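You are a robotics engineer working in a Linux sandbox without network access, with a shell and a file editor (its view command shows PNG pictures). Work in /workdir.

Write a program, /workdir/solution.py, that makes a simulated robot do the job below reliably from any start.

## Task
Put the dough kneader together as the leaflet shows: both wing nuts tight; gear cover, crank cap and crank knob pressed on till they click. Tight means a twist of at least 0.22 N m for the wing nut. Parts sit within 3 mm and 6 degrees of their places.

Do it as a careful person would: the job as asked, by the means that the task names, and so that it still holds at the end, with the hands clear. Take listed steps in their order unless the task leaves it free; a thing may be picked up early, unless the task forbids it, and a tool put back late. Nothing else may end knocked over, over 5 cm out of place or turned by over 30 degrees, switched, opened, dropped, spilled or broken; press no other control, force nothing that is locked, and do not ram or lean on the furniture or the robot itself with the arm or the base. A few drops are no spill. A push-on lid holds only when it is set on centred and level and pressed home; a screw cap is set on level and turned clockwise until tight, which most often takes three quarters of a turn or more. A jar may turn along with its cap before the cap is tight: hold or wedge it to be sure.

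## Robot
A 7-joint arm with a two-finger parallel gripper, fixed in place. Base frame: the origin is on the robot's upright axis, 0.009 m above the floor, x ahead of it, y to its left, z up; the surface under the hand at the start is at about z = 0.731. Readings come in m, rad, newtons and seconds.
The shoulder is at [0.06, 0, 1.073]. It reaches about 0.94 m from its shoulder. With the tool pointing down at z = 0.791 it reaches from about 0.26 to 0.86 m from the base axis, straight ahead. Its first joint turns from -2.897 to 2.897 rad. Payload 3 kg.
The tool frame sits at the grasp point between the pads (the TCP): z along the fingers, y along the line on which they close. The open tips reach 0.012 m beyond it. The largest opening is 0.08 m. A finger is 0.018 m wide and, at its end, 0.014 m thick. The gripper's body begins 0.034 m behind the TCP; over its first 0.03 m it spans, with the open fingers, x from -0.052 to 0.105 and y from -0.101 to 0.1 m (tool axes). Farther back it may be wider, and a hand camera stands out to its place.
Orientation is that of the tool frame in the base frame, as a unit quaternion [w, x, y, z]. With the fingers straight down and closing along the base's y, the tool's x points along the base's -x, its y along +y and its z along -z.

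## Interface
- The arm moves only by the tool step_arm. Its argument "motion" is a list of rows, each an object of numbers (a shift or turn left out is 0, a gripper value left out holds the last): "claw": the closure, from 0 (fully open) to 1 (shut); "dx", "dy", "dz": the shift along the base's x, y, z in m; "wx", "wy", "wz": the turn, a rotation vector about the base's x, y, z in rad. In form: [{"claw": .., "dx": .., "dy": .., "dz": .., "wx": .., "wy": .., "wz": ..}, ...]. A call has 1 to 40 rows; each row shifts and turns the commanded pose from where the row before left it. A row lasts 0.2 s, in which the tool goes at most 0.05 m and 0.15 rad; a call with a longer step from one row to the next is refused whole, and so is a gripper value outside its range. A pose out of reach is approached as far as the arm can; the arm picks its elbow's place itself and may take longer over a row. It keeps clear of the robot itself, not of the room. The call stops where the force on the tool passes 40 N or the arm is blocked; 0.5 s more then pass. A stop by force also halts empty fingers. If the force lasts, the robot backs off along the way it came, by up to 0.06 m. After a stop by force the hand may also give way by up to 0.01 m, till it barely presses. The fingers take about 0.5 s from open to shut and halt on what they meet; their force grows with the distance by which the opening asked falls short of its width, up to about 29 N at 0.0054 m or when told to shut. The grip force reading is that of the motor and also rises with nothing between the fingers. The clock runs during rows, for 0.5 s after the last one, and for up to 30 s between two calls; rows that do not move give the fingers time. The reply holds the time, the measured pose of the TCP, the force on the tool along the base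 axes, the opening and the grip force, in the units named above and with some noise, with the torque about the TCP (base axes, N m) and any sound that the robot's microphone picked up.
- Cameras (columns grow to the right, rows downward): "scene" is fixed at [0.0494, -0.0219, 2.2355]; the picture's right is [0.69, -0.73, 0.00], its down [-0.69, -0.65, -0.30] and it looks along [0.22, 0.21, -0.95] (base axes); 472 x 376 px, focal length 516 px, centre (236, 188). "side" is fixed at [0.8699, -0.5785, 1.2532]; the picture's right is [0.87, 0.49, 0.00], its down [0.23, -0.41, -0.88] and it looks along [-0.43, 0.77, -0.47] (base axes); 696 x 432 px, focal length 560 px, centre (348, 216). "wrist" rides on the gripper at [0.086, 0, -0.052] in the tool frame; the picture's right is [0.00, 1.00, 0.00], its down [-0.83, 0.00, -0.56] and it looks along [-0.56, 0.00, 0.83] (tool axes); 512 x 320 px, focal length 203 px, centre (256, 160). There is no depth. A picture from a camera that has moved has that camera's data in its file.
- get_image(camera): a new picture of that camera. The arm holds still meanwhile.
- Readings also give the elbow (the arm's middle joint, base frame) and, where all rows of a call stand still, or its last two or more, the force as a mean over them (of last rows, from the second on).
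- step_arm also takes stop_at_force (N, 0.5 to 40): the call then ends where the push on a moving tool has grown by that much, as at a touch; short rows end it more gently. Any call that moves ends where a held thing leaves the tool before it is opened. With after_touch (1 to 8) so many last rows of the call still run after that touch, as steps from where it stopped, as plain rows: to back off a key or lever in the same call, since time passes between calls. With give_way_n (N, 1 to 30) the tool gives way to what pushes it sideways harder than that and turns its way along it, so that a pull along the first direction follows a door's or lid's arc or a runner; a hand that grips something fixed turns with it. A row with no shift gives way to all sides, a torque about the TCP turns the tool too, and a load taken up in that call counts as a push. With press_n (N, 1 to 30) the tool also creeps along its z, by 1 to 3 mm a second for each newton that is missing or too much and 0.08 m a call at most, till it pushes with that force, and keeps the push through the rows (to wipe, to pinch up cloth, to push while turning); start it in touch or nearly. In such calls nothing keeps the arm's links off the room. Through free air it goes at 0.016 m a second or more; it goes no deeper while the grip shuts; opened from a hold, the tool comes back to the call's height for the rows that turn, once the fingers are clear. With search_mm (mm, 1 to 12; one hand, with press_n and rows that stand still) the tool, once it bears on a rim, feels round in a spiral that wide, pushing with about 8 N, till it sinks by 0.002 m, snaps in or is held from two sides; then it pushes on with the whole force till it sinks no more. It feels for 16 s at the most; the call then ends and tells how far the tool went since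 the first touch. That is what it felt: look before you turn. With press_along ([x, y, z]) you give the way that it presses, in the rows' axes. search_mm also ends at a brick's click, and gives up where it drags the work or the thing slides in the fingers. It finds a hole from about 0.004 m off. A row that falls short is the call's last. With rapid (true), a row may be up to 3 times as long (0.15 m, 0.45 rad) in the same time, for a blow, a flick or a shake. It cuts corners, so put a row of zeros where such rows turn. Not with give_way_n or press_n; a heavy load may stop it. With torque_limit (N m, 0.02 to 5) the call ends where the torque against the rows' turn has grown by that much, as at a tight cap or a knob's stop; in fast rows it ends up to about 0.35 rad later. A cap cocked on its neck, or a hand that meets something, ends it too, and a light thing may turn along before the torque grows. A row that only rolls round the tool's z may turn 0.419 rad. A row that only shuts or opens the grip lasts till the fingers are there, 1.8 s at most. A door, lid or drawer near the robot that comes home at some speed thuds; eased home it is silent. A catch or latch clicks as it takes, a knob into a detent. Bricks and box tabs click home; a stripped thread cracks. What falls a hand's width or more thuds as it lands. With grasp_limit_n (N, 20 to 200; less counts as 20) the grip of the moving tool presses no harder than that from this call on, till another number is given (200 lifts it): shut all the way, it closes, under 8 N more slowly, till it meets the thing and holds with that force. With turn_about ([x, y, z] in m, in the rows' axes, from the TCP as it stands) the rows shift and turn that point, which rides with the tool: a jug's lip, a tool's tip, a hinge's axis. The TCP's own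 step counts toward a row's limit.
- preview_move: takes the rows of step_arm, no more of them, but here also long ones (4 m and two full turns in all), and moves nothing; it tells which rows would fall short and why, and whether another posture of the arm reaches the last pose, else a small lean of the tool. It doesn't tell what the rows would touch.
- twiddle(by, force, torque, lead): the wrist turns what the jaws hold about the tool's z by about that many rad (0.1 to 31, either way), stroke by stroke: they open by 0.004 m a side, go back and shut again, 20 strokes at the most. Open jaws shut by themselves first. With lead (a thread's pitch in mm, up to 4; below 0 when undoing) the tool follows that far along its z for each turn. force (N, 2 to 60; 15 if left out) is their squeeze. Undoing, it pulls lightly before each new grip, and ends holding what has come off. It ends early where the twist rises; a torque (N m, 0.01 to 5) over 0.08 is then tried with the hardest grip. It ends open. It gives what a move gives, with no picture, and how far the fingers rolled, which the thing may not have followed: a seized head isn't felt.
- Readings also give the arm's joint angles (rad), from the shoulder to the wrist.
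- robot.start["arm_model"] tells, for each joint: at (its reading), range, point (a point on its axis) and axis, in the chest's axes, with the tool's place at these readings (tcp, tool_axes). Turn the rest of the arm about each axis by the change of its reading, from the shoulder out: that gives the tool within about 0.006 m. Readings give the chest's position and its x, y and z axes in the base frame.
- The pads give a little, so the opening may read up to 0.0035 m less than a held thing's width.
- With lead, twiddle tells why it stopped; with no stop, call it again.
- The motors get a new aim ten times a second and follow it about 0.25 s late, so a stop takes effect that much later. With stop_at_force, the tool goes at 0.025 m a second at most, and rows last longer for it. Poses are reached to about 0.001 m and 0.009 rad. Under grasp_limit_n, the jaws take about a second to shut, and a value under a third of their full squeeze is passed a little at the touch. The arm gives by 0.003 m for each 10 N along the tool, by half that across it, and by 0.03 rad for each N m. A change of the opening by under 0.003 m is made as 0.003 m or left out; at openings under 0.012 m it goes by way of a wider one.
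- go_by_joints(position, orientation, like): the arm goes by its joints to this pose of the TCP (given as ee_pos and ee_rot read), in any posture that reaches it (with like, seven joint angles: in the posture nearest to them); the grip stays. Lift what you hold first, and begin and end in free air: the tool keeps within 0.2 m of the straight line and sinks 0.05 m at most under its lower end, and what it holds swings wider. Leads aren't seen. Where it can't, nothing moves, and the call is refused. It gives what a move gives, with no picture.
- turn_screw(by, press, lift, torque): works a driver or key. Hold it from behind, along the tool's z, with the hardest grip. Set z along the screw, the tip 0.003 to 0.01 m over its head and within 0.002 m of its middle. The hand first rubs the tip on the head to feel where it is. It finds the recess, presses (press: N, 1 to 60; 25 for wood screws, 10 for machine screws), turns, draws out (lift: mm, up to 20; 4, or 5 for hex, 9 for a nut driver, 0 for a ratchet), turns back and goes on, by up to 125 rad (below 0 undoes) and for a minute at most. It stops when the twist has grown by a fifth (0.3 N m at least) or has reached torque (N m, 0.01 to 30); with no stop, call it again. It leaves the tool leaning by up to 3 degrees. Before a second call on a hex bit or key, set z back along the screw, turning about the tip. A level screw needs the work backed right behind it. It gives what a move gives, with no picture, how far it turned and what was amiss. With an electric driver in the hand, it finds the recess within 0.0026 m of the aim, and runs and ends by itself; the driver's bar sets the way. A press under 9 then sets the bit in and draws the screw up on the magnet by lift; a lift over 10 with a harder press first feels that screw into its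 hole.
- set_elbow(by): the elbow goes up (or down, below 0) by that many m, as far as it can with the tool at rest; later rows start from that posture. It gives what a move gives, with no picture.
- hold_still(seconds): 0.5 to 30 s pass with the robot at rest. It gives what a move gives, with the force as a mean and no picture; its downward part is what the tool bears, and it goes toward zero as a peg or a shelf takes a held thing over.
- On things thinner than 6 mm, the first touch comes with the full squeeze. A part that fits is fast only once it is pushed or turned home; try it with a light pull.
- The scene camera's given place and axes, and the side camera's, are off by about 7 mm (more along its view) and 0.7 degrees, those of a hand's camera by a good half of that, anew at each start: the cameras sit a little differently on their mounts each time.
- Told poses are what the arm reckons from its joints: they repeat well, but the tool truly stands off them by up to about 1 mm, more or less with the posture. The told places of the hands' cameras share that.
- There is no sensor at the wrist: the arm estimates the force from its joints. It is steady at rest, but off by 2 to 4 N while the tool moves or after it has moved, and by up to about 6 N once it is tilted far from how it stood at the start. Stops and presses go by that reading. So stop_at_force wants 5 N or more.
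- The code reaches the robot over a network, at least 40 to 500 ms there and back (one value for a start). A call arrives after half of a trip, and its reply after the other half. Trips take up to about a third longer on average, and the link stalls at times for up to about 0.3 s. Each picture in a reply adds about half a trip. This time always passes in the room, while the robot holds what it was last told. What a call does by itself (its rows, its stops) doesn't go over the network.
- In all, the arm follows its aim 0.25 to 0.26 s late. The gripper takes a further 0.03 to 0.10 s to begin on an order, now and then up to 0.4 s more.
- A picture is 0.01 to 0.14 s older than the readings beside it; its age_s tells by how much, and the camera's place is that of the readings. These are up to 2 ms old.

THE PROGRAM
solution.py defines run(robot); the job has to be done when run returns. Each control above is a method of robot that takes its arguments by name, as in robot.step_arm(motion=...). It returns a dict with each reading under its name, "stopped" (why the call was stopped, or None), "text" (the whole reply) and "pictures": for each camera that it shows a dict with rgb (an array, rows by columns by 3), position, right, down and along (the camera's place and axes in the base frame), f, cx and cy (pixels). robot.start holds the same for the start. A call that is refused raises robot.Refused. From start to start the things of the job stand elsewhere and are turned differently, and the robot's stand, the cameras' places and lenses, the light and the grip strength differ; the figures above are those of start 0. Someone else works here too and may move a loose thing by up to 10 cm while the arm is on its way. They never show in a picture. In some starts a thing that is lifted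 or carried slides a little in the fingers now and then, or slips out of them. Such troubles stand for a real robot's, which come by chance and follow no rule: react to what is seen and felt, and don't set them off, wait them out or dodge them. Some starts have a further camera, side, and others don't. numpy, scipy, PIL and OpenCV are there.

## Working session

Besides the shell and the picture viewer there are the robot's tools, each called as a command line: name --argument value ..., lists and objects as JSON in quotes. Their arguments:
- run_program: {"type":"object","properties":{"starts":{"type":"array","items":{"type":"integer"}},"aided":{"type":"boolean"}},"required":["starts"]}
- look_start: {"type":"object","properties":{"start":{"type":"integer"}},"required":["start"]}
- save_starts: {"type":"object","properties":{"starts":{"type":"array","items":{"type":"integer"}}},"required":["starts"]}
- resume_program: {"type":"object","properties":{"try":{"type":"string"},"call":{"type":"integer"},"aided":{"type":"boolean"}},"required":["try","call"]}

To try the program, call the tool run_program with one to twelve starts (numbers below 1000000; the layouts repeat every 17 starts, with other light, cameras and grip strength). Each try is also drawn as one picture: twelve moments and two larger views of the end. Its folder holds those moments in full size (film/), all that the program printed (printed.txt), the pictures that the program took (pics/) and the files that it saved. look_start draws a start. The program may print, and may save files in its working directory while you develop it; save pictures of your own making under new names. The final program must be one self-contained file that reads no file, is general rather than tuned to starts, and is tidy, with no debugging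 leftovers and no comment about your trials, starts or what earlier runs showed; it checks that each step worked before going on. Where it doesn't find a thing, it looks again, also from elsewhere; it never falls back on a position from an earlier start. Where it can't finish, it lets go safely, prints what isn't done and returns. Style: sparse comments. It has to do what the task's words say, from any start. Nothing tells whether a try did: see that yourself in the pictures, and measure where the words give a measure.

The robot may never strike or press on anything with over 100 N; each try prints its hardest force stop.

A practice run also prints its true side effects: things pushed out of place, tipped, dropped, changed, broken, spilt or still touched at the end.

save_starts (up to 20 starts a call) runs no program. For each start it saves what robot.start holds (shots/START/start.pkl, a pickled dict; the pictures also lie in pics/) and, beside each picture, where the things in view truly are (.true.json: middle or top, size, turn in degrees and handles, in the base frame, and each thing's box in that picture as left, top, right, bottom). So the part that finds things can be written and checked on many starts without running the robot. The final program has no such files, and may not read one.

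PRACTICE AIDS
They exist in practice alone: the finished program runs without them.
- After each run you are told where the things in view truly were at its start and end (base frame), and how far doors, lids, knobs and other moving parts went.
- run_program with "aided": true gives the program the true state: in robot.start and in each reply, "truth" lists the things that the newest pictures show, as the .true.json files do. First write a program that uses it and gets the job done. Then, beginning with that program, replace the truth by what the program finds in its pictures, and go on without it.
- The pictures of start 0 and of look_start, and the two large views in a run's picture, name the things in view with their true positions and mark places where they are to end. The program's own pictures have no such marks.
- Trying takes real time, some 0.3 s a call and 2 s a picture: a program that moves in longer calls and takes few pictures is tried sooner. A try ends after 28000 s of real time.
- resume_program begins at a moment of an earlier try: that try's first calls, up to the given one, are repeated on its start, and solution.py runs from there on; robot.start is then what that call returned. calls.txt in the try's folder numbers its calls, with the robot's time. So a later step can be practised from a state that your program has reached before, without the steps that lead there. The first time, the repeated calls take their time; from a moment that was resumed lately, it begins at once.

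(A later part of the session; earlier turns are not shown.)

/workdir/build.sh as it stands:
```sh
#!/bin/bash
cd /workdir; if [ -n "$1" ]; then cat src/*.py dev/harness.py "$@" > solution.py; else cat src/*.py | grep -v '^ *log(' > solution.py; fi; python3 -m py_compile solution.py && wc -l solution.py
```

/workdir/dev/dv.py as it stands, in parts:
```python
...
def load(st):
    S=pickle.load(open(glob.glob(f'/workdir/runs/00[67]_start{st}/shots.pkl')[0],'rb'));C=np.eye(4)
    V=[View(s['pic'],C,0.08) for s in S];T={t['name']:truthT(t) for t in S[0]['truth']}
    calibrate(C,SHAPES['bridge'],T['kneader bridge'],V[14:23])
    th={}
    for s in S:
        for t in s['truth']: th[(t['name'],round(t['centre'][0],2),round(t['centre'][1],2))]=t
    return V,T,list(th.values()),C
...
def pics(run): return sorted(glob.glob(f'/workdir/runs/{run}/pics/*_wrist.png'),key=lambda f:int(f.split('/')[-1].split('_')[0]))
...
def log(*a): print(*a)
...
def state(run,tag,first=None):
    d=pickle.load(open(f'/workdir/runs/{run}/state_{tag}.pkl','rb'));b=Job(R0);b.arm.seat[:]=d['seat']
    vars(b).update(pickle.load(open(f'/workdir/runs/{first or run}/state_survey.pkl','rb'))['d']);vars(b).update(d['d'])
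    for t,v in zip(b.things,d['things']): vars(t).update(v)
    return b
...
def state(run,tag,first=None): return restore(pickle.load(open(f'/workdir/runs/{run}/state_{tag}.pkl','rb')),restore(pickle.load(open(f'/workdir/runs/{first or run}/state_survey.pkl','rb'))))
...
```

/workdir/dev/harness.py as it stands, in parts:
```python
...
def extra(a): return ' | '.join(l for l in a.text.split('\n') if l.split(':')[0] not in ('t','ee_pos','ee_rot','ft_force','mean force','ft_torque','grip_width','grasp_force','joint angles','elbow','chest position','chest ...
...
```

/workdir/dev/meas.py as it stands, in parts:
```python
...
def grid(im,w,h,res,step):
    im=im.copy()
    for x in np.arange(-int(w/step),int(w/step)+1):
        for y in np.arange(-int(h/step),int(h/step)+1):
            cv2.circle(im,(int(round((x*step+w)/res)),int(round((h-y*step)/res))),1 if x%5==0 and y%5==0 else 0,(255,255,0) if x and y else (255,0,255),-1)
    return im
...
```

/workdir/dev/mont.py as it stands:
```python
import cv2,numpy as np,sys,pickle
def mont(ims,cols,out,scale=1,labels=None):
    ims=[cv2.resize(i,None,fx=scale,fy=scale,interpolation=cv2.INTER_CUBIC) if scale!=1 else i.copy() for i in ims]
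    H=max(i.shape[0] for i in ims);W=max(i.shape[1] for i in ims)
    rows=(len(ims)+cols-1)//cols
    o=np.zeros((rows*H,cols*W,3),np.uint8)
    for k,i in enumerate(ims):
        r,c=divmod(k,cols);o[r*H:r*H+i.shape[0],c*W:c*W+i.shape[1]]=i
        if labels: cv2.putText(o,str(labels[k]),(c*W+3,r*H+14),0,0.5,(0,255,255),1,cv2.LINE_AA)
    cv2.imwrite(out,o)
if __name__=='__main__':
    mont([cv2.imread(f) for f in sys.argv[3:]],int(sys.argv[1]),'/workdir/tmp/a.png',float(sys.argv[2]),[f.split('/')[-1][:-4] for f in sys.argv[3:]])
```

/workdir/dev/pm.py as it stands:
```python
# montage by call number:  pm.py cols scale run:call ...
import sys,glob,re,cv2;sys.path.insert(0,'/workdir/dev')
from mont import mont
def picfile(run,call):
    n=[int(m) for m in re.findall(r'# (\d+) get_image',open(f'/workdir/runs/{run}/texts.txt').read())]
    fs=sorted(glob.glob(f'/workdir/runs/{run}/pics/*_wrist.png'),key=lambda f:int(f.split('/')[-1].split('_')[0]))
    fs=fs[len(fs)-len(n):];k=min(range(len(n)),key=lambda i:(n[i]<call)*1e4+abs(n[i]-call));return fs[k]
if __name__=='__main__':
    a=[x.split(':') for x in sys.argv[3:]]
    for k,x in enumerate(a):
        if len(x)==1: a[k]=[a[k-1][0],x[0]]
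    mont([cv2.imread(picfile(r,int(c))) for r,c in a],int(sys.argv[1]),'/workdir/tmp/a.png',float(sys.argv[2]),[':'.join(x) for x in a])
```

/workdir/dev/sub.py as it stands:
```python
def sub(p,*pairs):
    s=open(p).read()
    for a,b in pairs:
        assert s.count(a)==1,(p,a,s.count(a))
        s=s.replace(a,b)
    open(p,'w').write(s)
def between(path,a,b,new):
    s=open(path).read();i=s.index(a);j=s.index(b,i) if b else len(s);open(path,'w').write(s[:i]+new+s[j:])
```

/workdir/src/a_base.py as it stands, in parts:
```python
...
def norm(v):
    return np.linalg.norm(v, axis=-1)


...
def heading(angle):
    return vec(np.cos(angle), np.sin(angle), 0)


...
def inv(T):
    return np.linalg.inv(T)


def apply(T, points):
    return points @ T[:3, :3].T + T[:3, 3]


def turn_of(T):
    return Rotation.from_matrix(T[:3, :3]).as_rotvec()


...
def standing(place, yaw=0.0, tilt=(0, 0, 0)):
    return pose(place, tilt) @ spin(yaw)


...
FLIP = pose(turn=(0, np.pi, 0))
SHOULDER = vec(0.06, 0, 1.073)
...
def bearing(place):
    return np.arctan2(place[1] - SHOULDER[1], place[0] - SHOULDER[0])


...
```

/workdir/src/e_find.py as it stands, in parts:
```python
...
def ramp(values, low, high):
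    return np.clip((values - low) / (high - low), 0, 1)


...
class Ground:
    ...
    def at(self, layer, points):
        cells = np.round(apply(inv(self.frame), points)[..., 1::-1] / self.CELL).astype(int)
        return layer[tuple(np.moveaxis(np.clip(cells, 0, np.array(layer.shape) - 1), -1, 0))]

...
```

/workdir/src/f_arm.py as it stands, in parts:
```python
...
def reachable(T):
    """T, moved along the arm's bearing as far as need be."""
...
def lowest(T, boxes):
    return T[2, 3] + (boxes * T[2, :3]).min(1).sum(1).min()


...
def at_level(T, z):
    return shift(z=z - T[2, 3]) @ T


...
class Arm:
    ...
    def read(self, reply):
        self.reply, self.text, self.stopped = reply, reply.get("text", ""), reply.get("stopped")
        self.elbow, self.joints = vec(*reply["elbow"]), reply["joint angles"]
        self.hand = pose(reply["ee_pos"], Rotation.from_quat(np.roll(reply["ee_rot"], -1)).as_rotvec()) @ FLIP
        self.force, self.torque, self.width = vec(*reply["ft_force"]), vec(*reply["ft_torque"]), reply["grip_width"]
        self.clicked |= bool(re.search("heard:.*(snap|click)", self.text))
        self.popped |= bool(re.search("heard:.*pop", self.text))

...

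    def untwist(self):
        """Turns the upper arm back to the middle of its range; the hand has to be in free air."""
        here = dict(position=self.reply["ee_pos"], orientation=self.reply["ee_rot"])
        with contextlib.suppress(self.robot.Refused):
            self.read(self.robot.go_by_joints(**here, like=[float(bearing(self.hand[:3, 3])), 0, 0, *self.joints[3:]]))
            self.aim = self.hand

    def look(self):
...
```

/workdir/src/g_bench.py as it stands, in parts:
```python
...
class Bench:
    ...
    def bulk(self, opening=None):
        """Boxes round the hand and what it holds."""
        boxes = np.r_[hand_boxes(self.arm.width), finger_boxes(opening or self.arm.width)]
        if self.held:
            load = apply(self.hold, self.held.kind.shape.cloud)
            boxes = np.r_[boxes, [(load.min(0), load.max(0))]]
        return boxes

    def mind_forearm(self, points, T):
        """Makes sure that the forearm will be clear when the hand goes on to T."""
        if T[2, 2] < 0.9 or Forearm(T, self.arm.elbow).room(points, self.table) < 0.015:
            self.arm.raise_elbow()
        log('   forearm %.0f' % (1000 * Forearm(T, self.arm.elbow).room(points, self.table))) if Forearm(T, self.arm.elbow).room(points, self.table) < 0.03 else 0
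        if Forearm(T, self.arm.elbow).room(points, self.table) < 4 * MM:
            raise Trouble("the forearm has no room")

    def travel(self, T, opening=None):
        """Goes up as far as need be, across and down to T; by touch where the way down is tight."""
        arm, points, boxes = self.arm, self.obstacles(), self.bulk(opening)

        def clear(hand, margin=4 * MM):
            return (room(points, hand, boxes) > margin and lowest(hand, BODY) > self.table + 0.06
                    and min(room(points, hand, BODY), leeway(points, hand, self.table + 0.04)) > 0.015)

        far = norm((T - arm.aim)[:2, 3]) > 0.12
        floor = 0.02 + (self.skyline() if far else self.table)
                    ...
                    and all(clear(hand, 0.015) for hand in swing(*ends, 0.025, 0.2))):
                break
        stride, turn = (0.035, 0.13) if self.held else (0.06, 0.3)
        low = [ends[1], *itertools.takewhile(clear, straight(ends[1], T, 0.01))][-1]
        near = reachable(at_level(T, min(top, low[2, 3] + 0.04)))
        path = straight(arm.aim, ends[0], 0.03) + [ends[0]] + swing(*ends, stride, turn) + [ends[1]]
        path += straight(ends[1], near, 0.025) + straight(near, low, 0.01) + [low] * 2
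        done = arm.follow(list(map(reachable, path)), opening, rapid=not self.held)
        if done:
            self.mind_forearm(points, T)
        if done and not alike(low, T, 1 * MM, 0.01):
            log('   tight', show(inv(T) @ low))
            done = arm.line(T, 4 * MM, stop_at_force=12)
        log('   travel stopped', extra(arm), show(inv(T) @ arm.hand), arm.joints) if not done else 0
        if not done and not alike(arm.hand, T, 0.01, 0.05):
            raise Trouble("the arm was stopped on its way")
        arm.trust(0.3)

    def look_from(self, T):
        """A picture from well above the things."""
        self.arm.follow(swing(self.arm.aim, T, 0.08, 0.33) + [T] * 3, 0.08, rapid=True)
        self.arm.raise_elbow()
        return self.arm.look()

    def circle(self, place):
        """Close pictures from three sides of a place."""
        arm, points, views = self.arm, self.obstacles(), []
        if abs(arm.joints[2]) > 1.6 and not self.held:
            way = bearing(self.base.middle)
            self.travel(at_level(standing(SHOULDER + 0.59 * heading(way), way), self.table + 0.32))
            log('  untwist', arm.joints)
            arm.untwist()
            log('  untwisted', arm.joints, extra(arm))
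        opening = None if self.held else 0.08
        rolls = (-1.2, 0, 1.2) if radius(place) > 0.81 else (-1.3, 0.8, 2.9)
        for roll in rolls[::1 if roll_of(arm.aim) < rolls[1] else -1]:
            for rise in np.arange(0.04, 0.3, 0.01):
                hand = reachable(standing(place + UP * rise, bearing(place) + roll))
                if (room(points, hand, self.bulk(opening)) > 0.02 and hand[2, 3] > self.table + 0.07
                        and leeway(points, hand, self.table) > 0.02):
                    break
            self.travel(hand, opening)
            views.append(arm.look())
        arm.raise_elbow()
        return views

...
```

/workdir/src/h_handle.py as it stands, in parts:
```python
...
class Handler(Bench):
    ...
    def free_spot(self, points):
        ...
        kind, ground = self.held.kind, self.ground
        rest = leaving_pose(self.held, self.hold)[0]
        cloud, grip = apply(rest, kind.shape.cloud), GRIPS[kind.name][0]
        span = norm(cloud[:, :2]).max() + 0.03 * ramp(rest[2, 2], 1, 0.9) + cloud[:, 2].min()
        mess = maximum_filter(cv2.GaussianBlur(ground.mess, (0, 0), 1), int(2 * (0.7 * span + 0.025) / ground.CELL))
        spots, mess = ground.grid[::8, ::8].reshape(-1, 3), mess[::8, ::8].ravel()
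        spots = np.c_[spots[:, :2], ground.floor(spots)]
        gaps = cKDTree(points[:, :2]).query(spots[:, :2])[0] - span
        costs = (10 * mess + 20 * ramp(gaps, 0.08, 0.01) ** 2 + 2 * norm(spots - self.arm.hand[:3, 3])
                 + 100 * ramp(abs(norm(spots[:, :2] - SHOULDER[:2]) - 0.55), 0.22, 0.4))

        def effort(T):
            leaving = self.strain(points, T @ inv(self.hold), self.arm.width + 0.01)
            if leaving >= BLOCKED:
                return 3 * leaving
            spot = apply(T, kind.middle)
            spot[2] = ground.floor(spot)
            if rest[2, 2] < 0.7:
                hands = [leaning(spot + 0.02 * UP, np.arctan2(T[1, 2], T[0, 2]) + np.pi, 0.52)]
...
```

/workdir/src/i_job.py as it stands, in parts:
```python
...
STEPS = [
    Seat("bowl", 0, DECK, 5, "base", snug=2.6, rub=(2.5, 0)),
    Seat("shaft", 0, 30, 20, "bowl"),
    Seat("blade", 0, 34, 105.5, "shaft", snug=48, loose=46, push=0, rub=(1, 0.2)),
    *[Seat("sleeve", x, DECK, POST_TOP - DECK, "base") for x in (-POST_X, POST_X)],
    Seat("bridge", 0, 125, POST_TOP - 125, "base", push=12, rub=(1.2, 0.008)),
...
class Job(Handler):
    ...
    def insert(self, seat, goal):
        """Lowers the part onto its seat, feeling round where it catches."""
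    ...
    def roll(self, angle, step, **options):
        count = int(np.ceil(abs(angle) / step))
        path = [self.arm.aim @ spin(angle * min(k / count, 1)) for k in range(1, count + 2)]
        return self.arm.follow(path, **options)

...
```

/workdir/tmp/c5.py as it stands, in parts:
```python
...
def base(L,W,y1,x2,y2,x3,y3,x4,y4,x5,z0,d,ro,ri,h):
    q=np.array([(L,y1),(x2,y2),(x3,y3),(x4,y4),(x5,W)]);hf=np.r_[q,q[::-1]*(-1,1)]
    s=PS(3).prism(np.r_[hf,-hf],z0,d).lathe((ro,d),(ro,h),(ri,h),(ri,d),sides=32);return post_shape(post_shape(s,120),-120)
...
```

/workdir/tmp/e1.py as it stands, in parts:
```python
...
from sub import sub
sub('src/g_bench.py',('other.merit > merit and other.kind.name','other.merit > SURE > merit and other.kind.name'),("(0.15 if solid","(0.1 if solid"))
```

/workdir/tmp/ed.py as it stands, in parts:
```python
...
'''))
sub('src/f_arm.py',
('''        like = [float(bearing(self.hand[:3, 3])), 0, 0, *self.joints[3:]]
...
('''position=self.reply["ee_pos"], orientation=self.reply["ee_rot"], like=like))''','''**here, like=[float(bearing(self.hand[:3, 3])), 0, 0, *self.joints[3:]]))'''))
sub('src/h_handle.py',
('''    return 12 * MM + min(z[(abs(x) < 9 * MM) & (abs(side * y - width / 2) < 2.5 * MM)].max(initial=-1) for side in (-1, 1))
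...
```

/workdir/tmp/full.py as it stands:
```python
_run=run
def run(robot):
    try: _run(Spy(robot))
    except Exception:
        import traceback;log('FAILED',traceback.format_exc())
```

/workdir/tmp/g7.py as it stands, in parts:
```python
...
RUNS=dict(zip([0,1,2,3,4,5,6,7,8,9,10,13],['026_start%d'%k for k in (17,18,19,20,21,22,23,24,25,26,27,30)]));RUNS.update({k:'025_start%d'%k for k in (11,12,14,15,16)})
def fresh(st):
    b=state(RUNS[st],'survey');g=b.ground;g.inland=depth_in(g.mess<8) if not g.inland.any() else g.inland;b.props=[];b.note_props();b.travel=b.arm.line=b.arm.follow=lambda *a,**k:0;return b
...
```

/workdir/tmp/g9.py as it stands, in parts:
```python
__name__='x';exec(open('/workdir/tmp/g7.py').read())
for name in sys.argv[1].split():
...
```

```bash
cd /workdir && python3 - <<'E'
import sys;sys.path.insert(0,'dev')
from dv import *
fs=pics('053_start140');print(len(fs))
for f in fs[-90:-40]:
    j=json.load(open(f[:-4]+'.json'));print(f.split('/')[-1],np.round(j['position'],3))
E
grep -n "" runs/053_start140/calls.txt | sed -n 835,880p | awk '{print $1,$2,$4}' | paste - - - -
```

```text
348
847_wrist.png [0.5  0.14 1.01]
851_wrist.png [0.5  0.14 0.94]
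856_wrist.png [0.56 0.24 0.98]
858_wrist.png [0.45 0.14 0.99]
860_wrist.png [0.42 0.28 0.99]
862_wrist.png [0.48 0.22 1.02]
864_wrist.png [0.48 0.07 1.02]
866_wrist.png [0.61 0.15 1.02]
868_wrist.png [ 0.75 -0.01  0.86]
870_wrist.png [ 0.61 -0.06  0.93]
872_wrist.png [0.64 0.09 0.86]
876_wrist.png [ 0.7  -0.04  0.85]
880_wrist.png [ 0.7  -0.04  0.86]
882_wrist.png [0.57 0.07 1.02]
884_wrist.png [0.57 0.07 0.99]
888_wrist.png [0.57 0.07 0.97]
894_wrist.png [0.61 0.15 1.02]
896_wrist.png [0.48 0.07 1.02]
898_wrist.png [0.48 0.22 1.02]
900_wrist.png [0.52 0.17 1.04]
902_wrist.png [0.51 0.02 1.04]
904_wrist.png [0.64 0.08 1.04]
906_wrist.png [ 0.68 -0.02  0.95]
908_wrist.png [ 0.54 -0.06  0.97]
910_wrist.png [0.58 0.09 0.96]
913_wrist.png [ 0.63 -0.08  0.86]
917_wrist.png [ 0.63 -0.08  0.88]
919_wrist.png [0.53 0.   1.02]
925_wrist.png [ 0.53 -0.    1.  ]
928_wrist.png [0.53 0.   0.98]
936_wrist.png [0.64 0.08 1.04]
938_wrist.png [0.51 0.02 1.04]
940_wrist.png [0.52 0.17 1.04]
942_wrist.png [0.48 0.22 1.02]
944_wrist.png [0.48 0.07 1.02]
946_wrist.png [0.61 0.15 1.02]
948_wrist.png [ 0.75 -0.37  0.86]
950_wrist.png [ 0.6  -0.34  0.86]
952_wrist.png [ 0.7  -0.23  0.86]
955_wrist.png [ 0.6  -0.31  0.83]
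959_wrist.png [ 0.6  -0.31  0.86]
963_wrist.png [0.48 0.22 1.02]
965_wrist.png [0.48 0.07 1.02]
967_wrist.png [0.61 0.15 1.02]
970_wrist.png [ 0.62 -0.25  1.09]
972_wrist.png [ 0.64 -0.18  1.09]
974_wrist.png [ 0.56 -0.23  1.09]
976_wrist.png [ 0.58 -0.32  1.09]
979_wrist.png [0.54 0.22 1.09]
982_wrist.png [0.47 0.39 1.09]
835:835 1543.8 step_arm	836:836 1545.8 step_arm	837:837 1548.6 step_arm	838:838 1548.7 get_image
839:839 1552.1 step_arm	840:840 1552.2 get_image	841:841 1555.6 step_arm	842:842 1555.7 get_image
843:843 1558.3 step_arm	844:844 1558.4 get_image	845:845 1562.0 step_arm	846:846 1562.1 get_image
847:847 1565.7 step_arm	848:848 1565.8 get_image	849:849 1569.4 step_arm	850:850 1569.5 get_image
851:851 1573.2 step_arm	852:852 1573.2 get_image	853:853 1576.7 step_arm	854:854 1576.7 get_image
855:855 1583.5 step_arm	856:856 1587.2 step_arm	857:857 1587.3 get_image	858:858 1590.1 step_arm
859:859 1591.1 step_arm	860:860 1593.5 step_arm	861:861 1593.5 get_image	862:862 1598.0 step_arm
863:863 1598.0 get_image	864:864 1600.5 step_arm	865:865 1601.8 step_arm	866:866 1603.2 step_arm
867:867 1604.6 step_arm	868:868 1605.9 step_arm	869:869 1606.0 get_image	870:870 1607.5 step_arm
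871:871 1611.0 step_arm	872:872 1611.1 get_image	873:873 1612.9 step_arm	874:874 1614.7 step_arm
875:875 1616.5 step_arm	876:876 1617.6 step_arm	877:877 1619.4 step_arm	878:878 1622.8 step_arm
879:879 1622.9 get_image	880:880 1626.3 step_arm		
```

View /workdir/runs/053_start140/film.png

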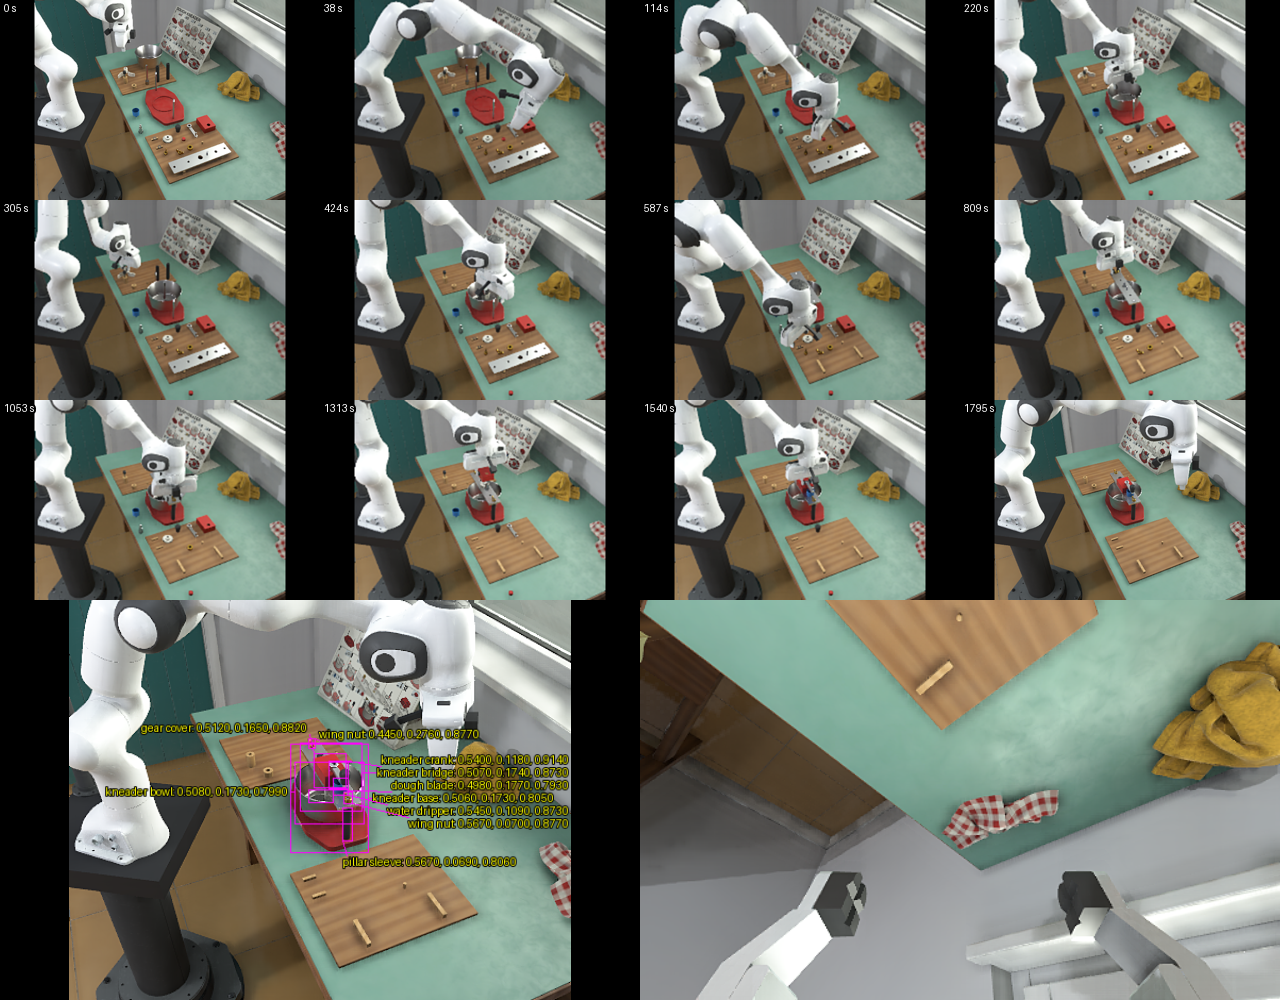

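```bash
cd /workdir && sed -n '/^class Ground/,/^def /p' src/e_find.py; sed -n '/^def evidence/,/^def /p' src/e_find.py; cat tmp/g7.py; grep -h "  spot" runs/051_start1*/log.txt runs/042*/log.txt | awk '{print $2,$3,$4}' | tr -d '[]' | awk '{printf "(%d,%d) ",$1,$2}'
```

```text
class Ground:
    """A map round the base: bare table, wooden boards and foreign things such as the leaflet."""
    CELL, BOARD = 3 * MM, 8 * MM

    def __init__(self, frame):
        self.grid = level_grid(frame, (-0.62, 0.66), (-0.26, 0.46), self.CELL)
        self.frame = standing(self.grid[0, 0], yaw_of(frame))
        self.behind = apply(inv(frame), self.grid)[..., 1] > 0
        self.mess = self.inland = self.boards = self.foreign = np.zeros_like(self.behind)
        self.fence = np.zeros((0, 3))

    def chart(self, views):
        uvs = [view.project(self.grid) for view in views]
        weights = np.array([worth(view, self.grid) for view in views])
        seen = weights.any(0)
        weights *= [sample(view.unexplained(), uv) == 255 for view, uv in zip(views, uvs)]
        weights /= weights.sum(0) + 1e-6
        hues = np.array([sample(hue_of(view), uv)[..., :2] for view, uv in zip(views, uvs)])
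        means = (hues * weights[..., None]).sum(0)[weights.any(0)]
        warm, yellow = np.moveaxis(hues - np.median(means[means[:, 0] < np.quantile(means[:, 0], 0.4)], 0), -1, 0)
        bare = (weights * ((abs(warm - yellow) < 0.19) & (abs(warm) < 0.19))).sum(0)
        wood = (weights * ((abs(warm - 0.48) < 0.22) & (abs(yellow - 0.26) < 0.16))).sum(0)
        self.foreign = opened((bare + wood < 0.3) & (weights.any(0) | ~seen), 0.03) & self.behind
        off_table, off_wood = ~opened(bare > 0.4, 0.006), ~opened(wood > 0.4, 0.006)
        self.boards = (depth_in(off_wood) < depth_in(off_table)) & ~opened(off_wood, 0.05)
        outline = cv2.convexHull(cv2.findNonZero(np.uint8(opened(bare > 0.4, 0.012))))
        self.inland = depth_in(np.pad(cv2.fillConvexPoly(np.zeros(bare.shape, np.uint8), outline, 1), 1))[1:-1, 1:-1]
        edges = sum(weight * sample(tint_map(view, "edgy"), uv) for view, uv, weight in zip(views, uvs, weights))
        self.mess = edges + ramp(bare + wood, 0.6, 0) + 0.15 * self.boards + 9 * np.exp(-self.inland / 0.008)
        heights = np.minimum(3 * depth_in(self.foreign), 0.25)
        rim = self.foreign & (heights < 0.25)
        self.fence = (self.grid + heights[..., None] * UP)[::2, ::4][rim[::2, ::4]]

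    def at(self, layer, points):
        cells = np.round(apply(inv(self.frame), points)[..., 1::-1] / self.CELL).astype(int)
        return layer[tuple(np.moveaxis(np.clip(cells, 0, np.array(layer.shape) - 1), -1, 0))]

    def floor(self, points):
        return self.frame[2, 3] + self.BOARD * self.at(self.boards, points)
def evidence(kind, T, views):
    """Grows with every edge that the pose explains and shrinks with every one that it makes up."""
    return sum(np.dot(line.support(T, 0), (1, -0.3)) for line in outlines(kind.shape, T, views))


def refine(kind, T, views, blur):
exec(open('/workdir/dev/dv.py').read())
L=[];log=lambda *a:L.append(re.sub(' +',' ',' '.join(map(str,a))))
RUNS=dict(zip([0,1,2,3,4,5,6,7,8,9,10,13],['026_start%d'%k for k in (17,18,19,20,21,22,23,24,25,26,27,30)]));RUNS.update({k:'025_start%d'%k for k in (11,12,14,15,16)})
def fresh(st):
    b=state(RUNS[st],'survey');g=b.ground;g.inland=depth_in(g.mess<8) if not g.inland.any() else g.inland;b.props=[];b.note_props();b.travel=b.arm.line=b.arm.follow=lambda *a,**k:0;return b
def down(b,t,g,points,say=True):
    b.held,b.hold=t,g.hold;b.arm.hand=g.hand;b.arm.width=g.width;X=b.free_spot(points);b.held=None;t.set_downs+=1
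    if say: print('    ',L[-2][7:],'|',L[-1][:90])
    r=max(t.kind.rests[t.kind.name in('dripper','rod'):],key=lambda r:-abs(norm(tilt_of(r))-norm(tilt_of(X))))
    t.T=standing(X[:3,3],yaw_of(X),unit(tilt_of(X))*norm(tilt_of(r)));t.T=b.grounded(t);return X
def goals_of(b,s): return [(shift(z=w.loose)@g,w.toll) for w in s.ways() for g in b.goals(s)[0]]
if __name__=='__main__':
  for st in eval(sys.argv[1]):
    b=fresh(st);print('##',st);t0=time.time()
    to_come=[apply(b.nominal(s),SHAPES[s.name].cloud) for s in STEPS]
    for t in b.things:
        points=thinned(np.vstack([b.obstacles(t)]+to_come))
        order=[s.name for s in STEPS]+['base'];then=thinned(np.vstack([b.obstacles(t,*[o for o in b.things[1:] if o.kind.name in order[:order.index(t.kind.name)]])]+to_come[:order.index(t.kind.name)]))
        for _ in range(4):
            if t.kind.name in ("base","bowl",*TIPPY) or b.handy(t,then): break
            g,_=b.choose_grasp(t,[],b.obstacles(t))
            if g is None:
                try: b.drag(t);print(t.kind.name,L[-1]);continue
                except Trouble as e: print('   NO GRASP',e,rel(b,t.T));break
            down(b,t,g,points)
    for s in STEPS:
        t=b.part(s.name,False)
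        for _ in range(3):
            g,d=b.choose_grasp(t,goals_of(b,s),b.obstacles(t))
            if g is None:
                try: b.drag(t);print(t.kind.name,L[-1]);continue
                except Trouble as e: print('   NO GRASP at step',e,rel(b,t.T));break
            if d:
                if float(L[-1].split()[2])>11: print('   dear',L[-1])
                break
            print('  via');down(b,t,g,b.obstacles(t))
        t.T,t.fitted=b.goals(s)[0][0],True
    print('  %.0fs'%(time.time()-t0),flush=True)
(531,-94) (-524,-92) (-20,196) (531,-115) (531,4) (555,-19) (75,172) (531,-44) (28,196) (-91,172) (543,-60) (266,244) (535,-81) (532,-115) (-530,-120) (-524,-119) (-503,-118) (-525,-119) (-499,-133) (-503,-118) (-500,-133) (484,-43) (555,-117) (-430,-72) (532,-92) (517,-71) (-92,196) (76,196) (531,-140) (-16,221) (-16,221) (-16,220) (27,196) (532,-92) (4,220) (508,4) (535,-126) (538,59) (531,-66) (558,-83) (99,172) (-524,-92) (532,-92) (52,196) (531,28) (99,172) (516,17) (531,-91) (51,196) (-92,172) (543,-62) (244,244) (146,264) (97,173) (508,-115) 
```

```bash
cd /workdir && cat > tmp/inl.py <<'E'
import sys;sys.path.insert(0,'dev')
from dv import *
ims=[]
for st in (126,127,128,129,130,131,132,133,134,135,136,116):
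    b=state(f'051_start{st}','survey');g=b.ground
    mess=cv2.GaussianBlur(g.mess,(0,0),1)
    im=np.dstack([np.uint8(255*ramp(mess,1,0))]*3)
    for lv,c in ((.08,(0,0,255)),(.13,(0,160,255)),(.18,(0,200,0))): im[abs(g.inland-lv)<.002]=c
    r=norm(g.grid[...,:2]-SHOULDER[:2]);im[abs(r-.77)<.002]=(255,0,0);im[abs(r-.33)<.002]=(255,0,0)
    pts=np.vstack([t.cloud for t in b.things]);c=np.round(apply(inv(g.frame),pts)[:,1::-1]/g.CELL).astype(int);im[c[:,0],c[:,1]]=(200,0,200)
    ims.append(im[::-1])
cv2.imwrite('tmp/w.png',np.vstack([np.hstack(ims[i:i+3]) for i in (0,3,6,9)]))
E
python3 tmp/inl.py
```

```text
(no output)
```

View /workdir/tmp/w.png

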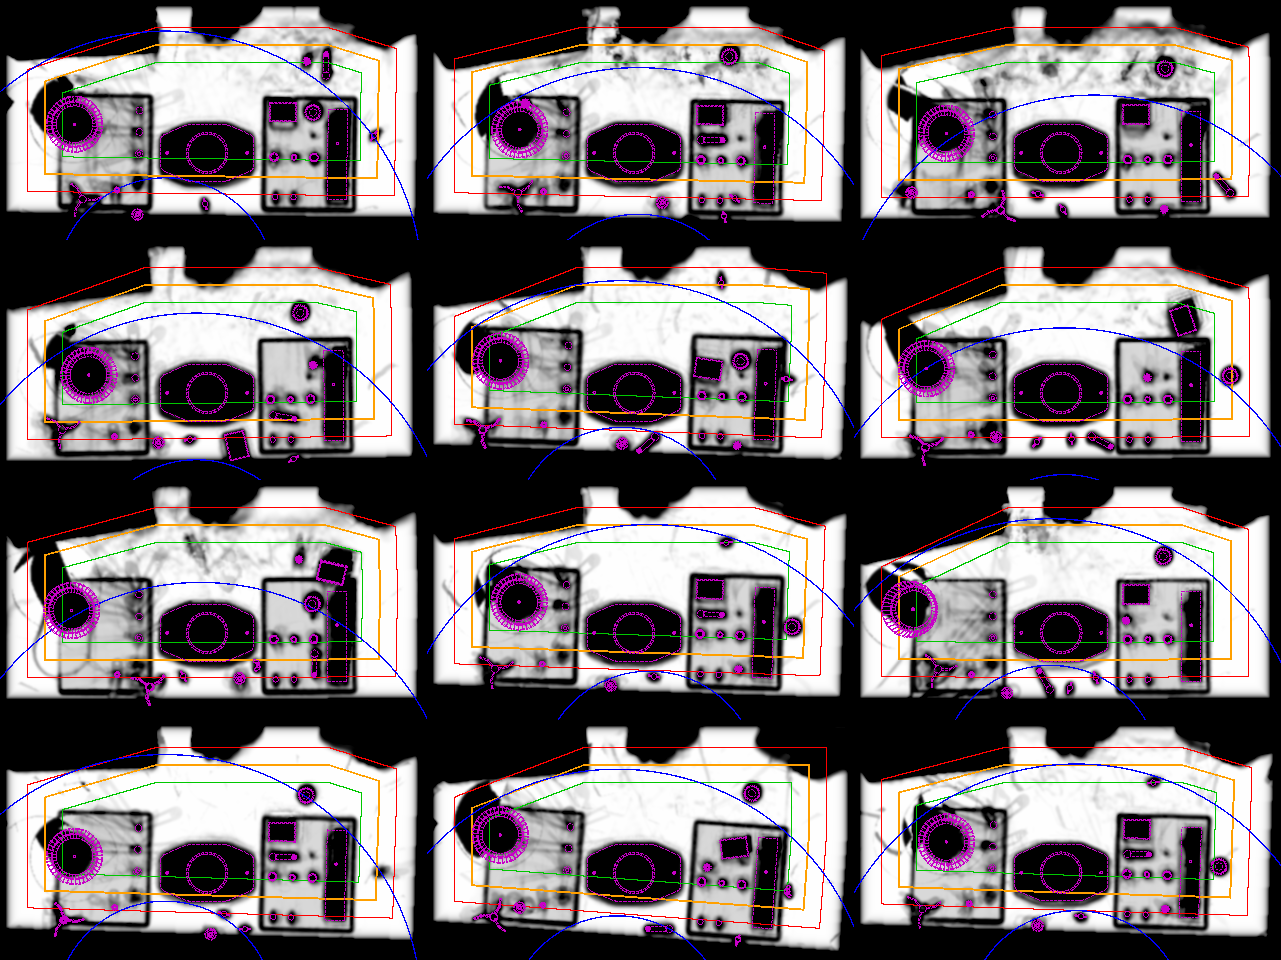

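```bash
cd /workdir && python3 - <<'E'
import sys;sys.path.insert(0,'dev')
from sub import sub
sub('src/f_arm.py',
('''        self.reply, self.text, self.stopped = reply, reply.get("text", ""), reply.get("stopped")
''','''        self.reply, self.text = reply, reply.get("text", "")
        self.stopped = reply.get("stopped") or ("fell short" if "short by" in self.text else None)
'''),
('''    def untwist(self):
        """Turns the upper arm back to the middle of its range; the hand has to be in free air."""
        here = dict(position=self.reply["ee_pos"], orientation=self.reply["ee_rot"])
        with contextlib.suppress(self.robot.Refused):
            self.read(self.robot.go_by_joints(**here, like=[float(bearing(self.hand[:3, 3])), 0, 0, *self.joints[3:]]))
            self.aim = self.hand
''','''    def sweep(self, T, **options):
        """Goes to T by the joints; the hand has to be in free air."""
        orientation = np.roll(Rotation.from_rotvec(turn_of(T @ FLIP)).as_quat(), 1)
        with contextlib.suppress(self.robot.Refused):
            self.read(self.robot.go_by_joints(position=T[:3, 3].tolist(), orientation=orientation.tolist(), **options))
            self.aim = self.hand

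    def untwist(self):
        """Turns the upper arm back to the middle of its range."""
        self.sweep(self.hand, like=[float(bearing(self.hand[:3, 3])), 0, 0, *self.joints[3:]])
'''))
sub('src/g_bench.py',
('''    def travel(self, T, opening=None):
''','''    def travel(self, T, opening=None, detour=True):
'''),
('''        if done:
            self.mind_forearm(points, T)
''','''        if not done and detour and "robot's body" in arm.text:
            return self.go_round(T, opening)
        if done:
            self.mind_forearm(points, T)
'''),
('''    def look_from(self, T):
''','''    def go_aloft(self):
        """Takes the hand to where the arm can change its posture."""
        way, level = bearing(self.base.middle), self.table + 0.31 - lowest(np.eye(4), self.bulk())
        self.travel(at_level(standing(SHOULDER + 0.59 * heading(way), way), level), detour=False)

    def go_round(self, T, opening):
        """Where the robot's own stand is in the way, comes in from above in another posture."""
        log('   go round', extra(self.arm), self.arm.joints)
        self.go_aloft()
        self.arm.sweep(reachable(at_level(T, self.arm.aim[2, 3])))
        log('   went round', extra(self.arm), self.arm.joints)
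        self.travel(T, opening, detour=False)

    def look_from(self, T):
'''),
('''            way = bearing(self.base.middle)
            self.travel(at_level(standing(SHOULDER + 0.59 * heading(way), way), self.table + 0.32))
''','''            self.go_aloft()
'''))
sub('src/h_handle.py',
('''        costs = (10 * mess + 20 * ramp(gaps, 0.08, 0.01) ** 2 + 2 * norm(spots - self.arm.hand[:3, 3])
''','''        costs = (10 * mess + 20 * ramp(gaps, 0.08, 0.01) ** 2 + 2 * norm(spots - self.arm.hand[:3, 3])
                 + 8 * ramp(ground.at(ground.inland, spots), 0.18, 0.05)
'''))
E
grep -n "\.reply\|\.stopped" src/*.py; cat > tmp/g10.py <<'E'
src=open('/workdir/tmp/g7.py').read().replace("def fresh(st):","RUNS={k:'051_start%d'%k for k in [116]+list(range(126,137))};RUNS[143]='054_start143'\ndef fresh(st):").replace("    for s in STEPS:\n        t=b.part","    for s in STEPS[:int(sys.argv[2])]:\n        t=b.part")
exec(src)
E
nproc; (python3 tmp/g10.py "[126,127,128,129]" 0 & python3 tmp/g10.py "[130,131,133,134]" 0 > tmp/o2 & python3 tmp/g10.py "[135,136,143,132]" 0 > tmp/o3; wait; cat tmp/o2 tmp/o3) 2>&1 | sed 's/\[.*| //' | cut -c1-150
```

```text
src/f_arm.py:133:        self.reply, self.text = reply, reply.get("text", "")
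src/f_arm.py:134:        self.stopped = reply.get("stopped") or ("fell short" if "short by" in self.text else None)
src/f_arm.py:160:            if self.stopped and "line" not in self.stopped:
src/f_arm.py:162:            elif self.stopped or "press_n" in options:
src/f_arm.py:164:                if self.stopped:
src/f_arm.py:172:            if self.stopped:
src/h_handle.py:211:        elif arm.stopped:
2
## 126
     knob 10.2  spot [ 4. 220. -0.] yaw 72.2 tilt 0.0 1.6 hand lean 0
     nut 10.4  spot [-92. 172. -0.] yaw 72.2 tilt 0.0 2.4 hand lean 0
  14s
## 127
     gear 15.7  spot [ 51.83 196.08 0.01] yaw 129.5 tilt 0.0 2.9 hand lean 22
     nut 37.3  spot [-92.17 196.01 0.01] yaw -80.5 tilt 0.0 4.2 hand lean 0
  13s
## 128
     gear 19.2  spot [ 99.6 172.21 0.4 ] yaw -165.0 tilt 0.0 7.0 hand lean 35
     nut 11.1  spot [507.79 28.75 0.4 ] yaw 135.0 tilt 0.0 6.8 hand lean 0
  10s
## 129
     gear 14.3  spot [-19.94 220.1 0.29] yaw 102.4 tilt 0.0 2.3 hand lean 15
     nut 10.4  spot [-139.94 220.15 0.29] yaw 102.4 tilt 0.0 3.4 hand lean 0
     nut 14.4  spot [100.05 196.06 0.29] yaw -107.6 tilt 0.0 3.6 hand lean 0
  18s
## 130
     crank 11.0  spot [ 30.95 245. -0.18] yaw -51.1 tilt 0.0 2.3 hand lean 0
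     nut 13.0  spot [266.98 244.66 -0.18] yaw -81.1 tilt 0.0 1.7 hand lean 8
  15s
## 131
     cover 23.0  spot [535.82 -81.68 -0. ] yaw -110.3 tilt 0.0 7.0 hand lean 22
  10s
## 133
     nut 11.3  spot [ 28. 196. 0.] yaw 120.0 tilt 0.0 1.5 hand lean 0
  14s
## 134
     crank 14.1  spot [173.2 236.36 0.54] yaw 93.3 tilt 0.0 3.0 hand lean 15
     nut 14.1  spot [-92.57 196.1 0.54] yaw -56.7 tilt 0.0 2.2 hand lean 8
  13s
## 135
     nut 11.5  spot [ 76. 196. 0.] yaw 119.5 tilt 0.0 1.6 hand lean 0
  18s
## 136
     nut 32.4  spot [ 76. 244.07 0.28] yaw 75.2 tilt 0.0 2.4 hand lean 8
     nut 47.1  spot [-64.21 221.12 30.85] yaw 105.2 tilt 29.5 12.0 hand lean 69
  20s
## 143
  6s
## 132
cover  drag [373.93 180.87 55.59] yaw 75.0 tilt 38.2 [-39.26 -7.65 0. ] 9.6 roll 0.19 0.04410656362591464
cover  drag [342.61 176.74 55.5 ] yaw 90.0 tilt 30.6 [-33.34 -22.1 0. ] 6.1 roll 0.43 0.0733826210778764
cover  drag [315.93 161.03 55.15] yaw 90.0 tilt 22.9 [ -7.95 -39.2 0. ] 4.7 roll 0.41 0.07167426291132174
     nut 11.5  spot [508.31 -67.43 0.3 ] yaw 33.5 tilt 0.0 5.4 hand lean 0
     nut 66.9  spot [-524.14 -108.38 8.68] yaw -15.4 tilt 93.0 16.0 hand lean 26
     nut 28.3  spot [-525.41 -117.52 11.52] yaw 104.6 tilt 15.3 11.5 hand lean 54
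     pinion 28.0  spot [ 556.37 -139.38 0.3 ] yaw 63.5 tilt 0.0 10.0 hand lean 35
  19s
```

```bash
cd /workdir && python3 - <<'E'
import sys;sys.path.insert(0,'dev')
from sub import sub
sub('src/f_arm.py',('''        self.reply, self.text = reply, reply.get("text", "")
''','''        self.text = reply.get("text", "")
        log(setattr(self, 'reply', reply)) if 0 else setattr(self, 'reply', reply)
'''))
E
./build.sh && python3 dev/lint.py; ./build.sh tmp/full.py
```

```text
2097 solution.py
unused def run
unused in _between {'self'}
never read {'_'}
undefined set()
2175 solution.py
```

run_program --starts '[143,58,24,140]'

```text
start 143: the program ran to its end; ended at 1794 s after 940 calls; force stops 0; side effects: none; picture: runs/056_start143/film.png
truly, at the start (base frame, m): kneader base middle [0.207, 0.429, 0.81], turned -12.0 degrees; kneader bowl middle [-0.164, 0.598, 0.792], turned 157.0 degrees; drive shaft middle [0.007, 0.47, 0.812], turned -13.0 degrees; dough blade middle [-0.186, 0.382, 0.772], turned 103.0 degrees; pillar sleeve middle [0.036, 0.597, 0.799], turned -13.0 degrees; pillar sleeve middle [0.021, 0.533, 0.799], turned -13.0 degrees; kneader bridge middle [0.588, 0.342, 0.773], turned 77.0 degrees; post washer middle [0.378, 0.256, 0.756], turned -13.0 degrees; post washer middle [0.432, 0.244, 0.756], turned -13.0 degrees; brass bush middle [0.517, 0.347, 0.755], turned -13.0 degrees; large gear middle [0.542, 0.48, 0.756], turned -13.0 degrees; steel pinion middle [0.557, 0.635, 0.767], turned 159.0 degrees; kneader crank middle [0.611, 0.61, 0.752], turned 78.0 degrees; breaker rod middle [-0.081, 0.378, 0.787], turned -13.0 degrees; water dripper middle [-0.037, 0.292, 0.761], turned -96.0 degrees; wing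 nut middle [0.168, 0.28, 0.748], turned -88.0 degrees
truly, at the end (base frame, m): kneader base middle [0.206, 0.428, 0.81], turned -12.0 degrees; kneader bowl middle [0.207, 0.429, 0.804], turned 108.0 degrees; drive shaft middle [0.207, 0.429, 0.834], turned -73.0 degrees; dough blade middle [0.209, 0.439, 0.798], turned 107.0 degrees; pillar sleeve middle [0.324, 0.403, 0.811], turned 2.0 degrees; pillar sleeve middle [0.089, 0.453, 0.811], turned 12.0 degrees; kneader bridge middle [0.206, 0.428, 0.878], turned -12.0 degrees; post washer middle [0.324, 0.404, 0.873], turned 81.0 degrees; post washer middle [0.089, 0.453, 0.873], turned -101.0 degrees; brass bush middle [0.207, 0.429, 0.872], turned 11.0 degrees; large gear middle [0.207, 0.429, 0.889], turned -13.0 degrees; steel pinion middle [0.239, 0.421, 0.901], turned -12.0 degrees; kneader crank middle [0.269, 0.414, 0.92], turned -12.0 degrees; breaker rod middle [0.151, 0.44, 0.847], turned 4.0 degrees; water dripper middle [0.28, 0.412, 0.878], turned -71.0 degrees; wing nut middle [0.324, 0.403, 0.883], turned -9.0 degrees
The kneader is put together.

start 58: the program ran to its end; ended at 2147 s after 1118 calls; force stops 2, the hardest at 40 N; side effects: none; picture: runs/056_start58/film.png
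truly, at the start (base frame, m): kneader base middle [0.207, 0.429, 0.811], turned -12.0 degrees; kneader bowl middle [-0.164, 0.598, 0.793], turned 157.0 degrees; drive shaft middle [0.007, 0.47, 0.813], turned -13.0 degrees; dough blade middle [-0.186, 0.382, 0.773], turned 103.0 degrees; pillar sleeve middle [0.036, 0.597, 0.8], turned -13.0 degrees; pillar sleeve middle [0.021, 0.534, 0.8], turned -13.0 degrees; kneader bridge middle [0.588, 0.342, 0.774], turned 77.0 degrees; post washer middle [0.432, 0.244, 0.757], turned -13.0 degrees; brass bush middle [0.517, 0.348, 0.756], turned -13.0 degrees; large gear middle [0.542, 0.48, 0.757], turned -13.0 degrees; steel pinion middle [0.557, 0.635, 0.768], turned 159.0 degrees; kneader crank middle [0.611, 0.61, 0.753], turned 78.0 degrees; breaker rod middle [-0.081, 0.378, 0.788], turned -13.0 degrees; water dripper middle [-0.037, 0.292, 0.762], turned -96.0 degrees; wing nut middle [0.168, 0.28, 0.749], turned -88.0 degrees; wing nut middle [0.706, 0.374, 0.749], turned 45.0 degrees
truly, at the end (base frame, m): kneader base middle [0.207, 0.428, 0.811], turned -12.0 degrees; kneader bowl middle [0.206, 0.429, 0.805], turned 143.0 degrees; drive shaft middle [0.206, 0.429, 0.835], turned -80.0 degrees; dough blade middle [0.209, 0.439, 0.799], turned 100.0 degrees; pillar sleeve middle [0.324, 0.402, 0.812], turned -11.0 degrees; pillar sleeve middle [0.09, 0.453, 0.812], turned 7.0 degrees; kneader bridge middle [0.207, 0.428, 0.879], turned -13.0 degrees; brass bush middle [0.206, 0.429, 0.873], turned 56.0 degrees; large gear middle [0.206, 0.43, 0.89], turned 102.0 degrees; steel pinion middle [0.239, 0.421, 0.901], turned -12.0 degrees; kneader crank middle [0.611, 0.61, 0.753], turned 78.0 degrees; breaker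 rod middle [-0.081, 0.378, 0.788], turned -13.0 degrees; water dripper middle [0.318, 0.626, 0.756], turned 79.0 degrees; wing nut middle [0.324, 0.402, 0.883], turned -2.0 degrees; wing nut middle [0.089, 0.453, 0.883], turned 176.0 degrees; gear cover middle [0.217, 0.425, 0.888], turned -13.0 degrees
Setback: something is in the way of the fingers.
Setback: something is in the way of the fingers.
Setback: something is in the way of the fingers.
Setback: something is in the way of the fingers.
Setback: the dripper does not sit right.
Setback: the dripper does not go in.
Setback: the dripper does not go in.
Setback: the dripper does not go in.
Setback: the dripper does not go in.
Stopped: the dripper could not be fitted.
Not fitted: dripper, rod, crank, knob, cap

start 24: the program ran to its end; ended at 2094 s after 945 calls; force stops 0; side effects: none; picture: runs/056_start24/film.png
truly, at the start (base frame, m): kneader base middle [0.207, 0.429, 0.811], turned -12.0 degrees; kneader bowl middle [-0.164, 0.598, 0.793], turned 157.0 degrees; drive shaft middle [0.007, 0.47, 0.813], turned -13.0 degrees; dough blade middle [-0.186, 0.382, 0.773], turned 103.0 degrees; pillar sleeve middle [0.036, 0.597, 0.801], turned -13.0 degrees; pillar sleeve middle [0.021, 0.534, 0.801], turned -13.0 degrees; kneader bridge middle [0.588, 0.342, 0.775], turned 77.0 degrees; post washer middle [0.378, 0.256, 0.757], turned -13.0 degrees; post washer middle [0.432, 0.244, 0.757], turned -13.0 degrees; brass bush middle [0.517, 0.348, 0.756], turned -13.0 degrees; large gear middle [0.542, 0.48, 0.757], turned -13.0 degrees; steel pinion middle [0.557, 0.635, 0.769], turned 159.0 degrees; kneader crank middle [0.611, 0.61, 0.754], turned 78.0 degrees; breaker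 rod middle [-0.081, 0.378, 0.789], turned -13.0 degrees; water dripper middle [-0.037, 0.292, 0.762], turned -96.0 degrees; wing nut middle [0.168, 0.28, 0.749], turned -88.0 degrees
truly, at the end (base frame, m): kneader base middle [0.207, 0.429, 0.811], turned -12.0 degrees; kneader bowl middle [0.206, 0.43, 0.805], turned 153.0 degrees; drive shaft middle [0.207, 0.43, 0.835], turned -73.0 degrees; dough blade middle [0.209, 0.44, 0.799], turned 108.0 degrees; pillar sleeve middle [0.324, 0.404, 0.813], turned -13.0 degrees; pillar sleeve middle [0.09, 0.455, 0.813], turned 5.0 degrees; kneader bridge middle [0.207, 0.43, 0.88], turned -12.0 degrees; post washer middle [0.089, 0.455, 0.874], turned 69.0 degrees; post washer middle [0.324, 0.404, 0.874], turned 68.0 degrees; brass bush middle [0.208, 0.43, 0.873], turned 62.0 degrees; large gear middle [0.207, 0.43, 0.89], turned -13.0 degrees; steel pinion middle [0.24, 0.422, 0.902], turned -13.0 degrees; kneader crank middle [0.271, 0.415, 0.921], turned -13.0 degrees; breaker rod middle [0.153, 0.442, 0.849], turned 15.0 degrees; water dripper middle [0.281, 0.414, 0.879], turned -60.0 degrees; wing nut middle [0.324, 0.404, 0.884], turned 0.0 degrees
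The kneader is put together.

start 140: the program ran to its end; ended at 2086 s after 1167 calls; force stops 0; side effects: kn cap on the floor; picture: runs/056_start140/film.png
truly, at the start (base frame, m): kneader base middle [0.506, 0.173, 0.805], turned -59.0 degrees; kneader bowl middle [0.349, 0.558, 0.787], turned -122.0 degrees; drive shaft middle [0.382, 0.343, 0.807], turned -57.0 degrees; dough blade middle [0.227, 0.413, 0.767], turned -141.0 degrees; pillar sleeve middle [0.491, 0.414, 0.794], turned -57.0 degrees; pillar sleeve middle [0.436, 0.379, 0.794], turned -57.0 degrees; kneader bridge middle [0.71, -0.153, 0.768], turned 33.0 degrees; post washer middle [0.5, -0.069, 0.751], turned -57.0 degrees; post washer middle [0.53, -0.115, 0.751], turned -57.0 degrees; brass bush middle [0.664, -0.099, 0.75], turned -57.0 degrees; large gear middle [0.559, -0.06, 0.751], turned 55.0 degrees; steel pinion middle [0.428, -0.032, 0.762], turned -106.0 degrees; kneader crank middle [0.665, 0.008, 0.755], turned -57.0 degrees; breaker rod middle [0.254, 0.338, 0.782], turned -57.0 degrees; water dripper middle [0.38, 0.075, 0.756], turned 105.0 degrees; wing nut middle [0.623, -0.13, 0.751], turned -19.0 degrees
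truly, at the end (base frame, m): kneader base middle [0.506, 0.173, 0.805], turned -59.0 degrees; kneader bowl middle [0.508, 0.173, 0.799], turned 127.0 degrees; drive shaft middle [0.507, 0.173, 0.829], turned -125.0 degrees; dough blade middle [0.498, 0.178, 0.793], turned 178.0 degrees; pillar sleeve middle [0.446, 0.276, 0.806], turned -42.0 degrees; pillar sleeve middle [0.568, 0.07, 0.806], turned -50.0 degrees; kneader bridge middle [0.507, 0.173, 0.873], turned -59.0 degrees; brass bush middle [0.507, 0.173, 0.867], turned -5.0 degrees; large gear middle [0.507, 0.173, 0.884], turned -125.0 degrees; steel pinion middle [0.524, 0.144, 0.896], turned -59.0 degrees; kneader crank middle [0.54, 0.117, 0.914], turned -59.0 degrees; breaker rod middle [0.479, 0.222, 0.842], turned -26.0 degrees; water dripper middle [0.546, 0.109, 0.873], turned 12.0 degrees; wing nut middle [0.567, 0.07, 0.877], turned 126.0 degrees; wing nut middle [0.445, 0.276, 0.877], turned 135.0 degrees; gear cover middle [0.512, 0.164, 0.882], turned -60.0 degrees
Setback: the part slipped out of the fingers.
Setback: the part slipped out of the fingers.
Setback: the cap does not sit right.
Stopped: the cap is nowhere to be seen.
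Not fitted: cap
```

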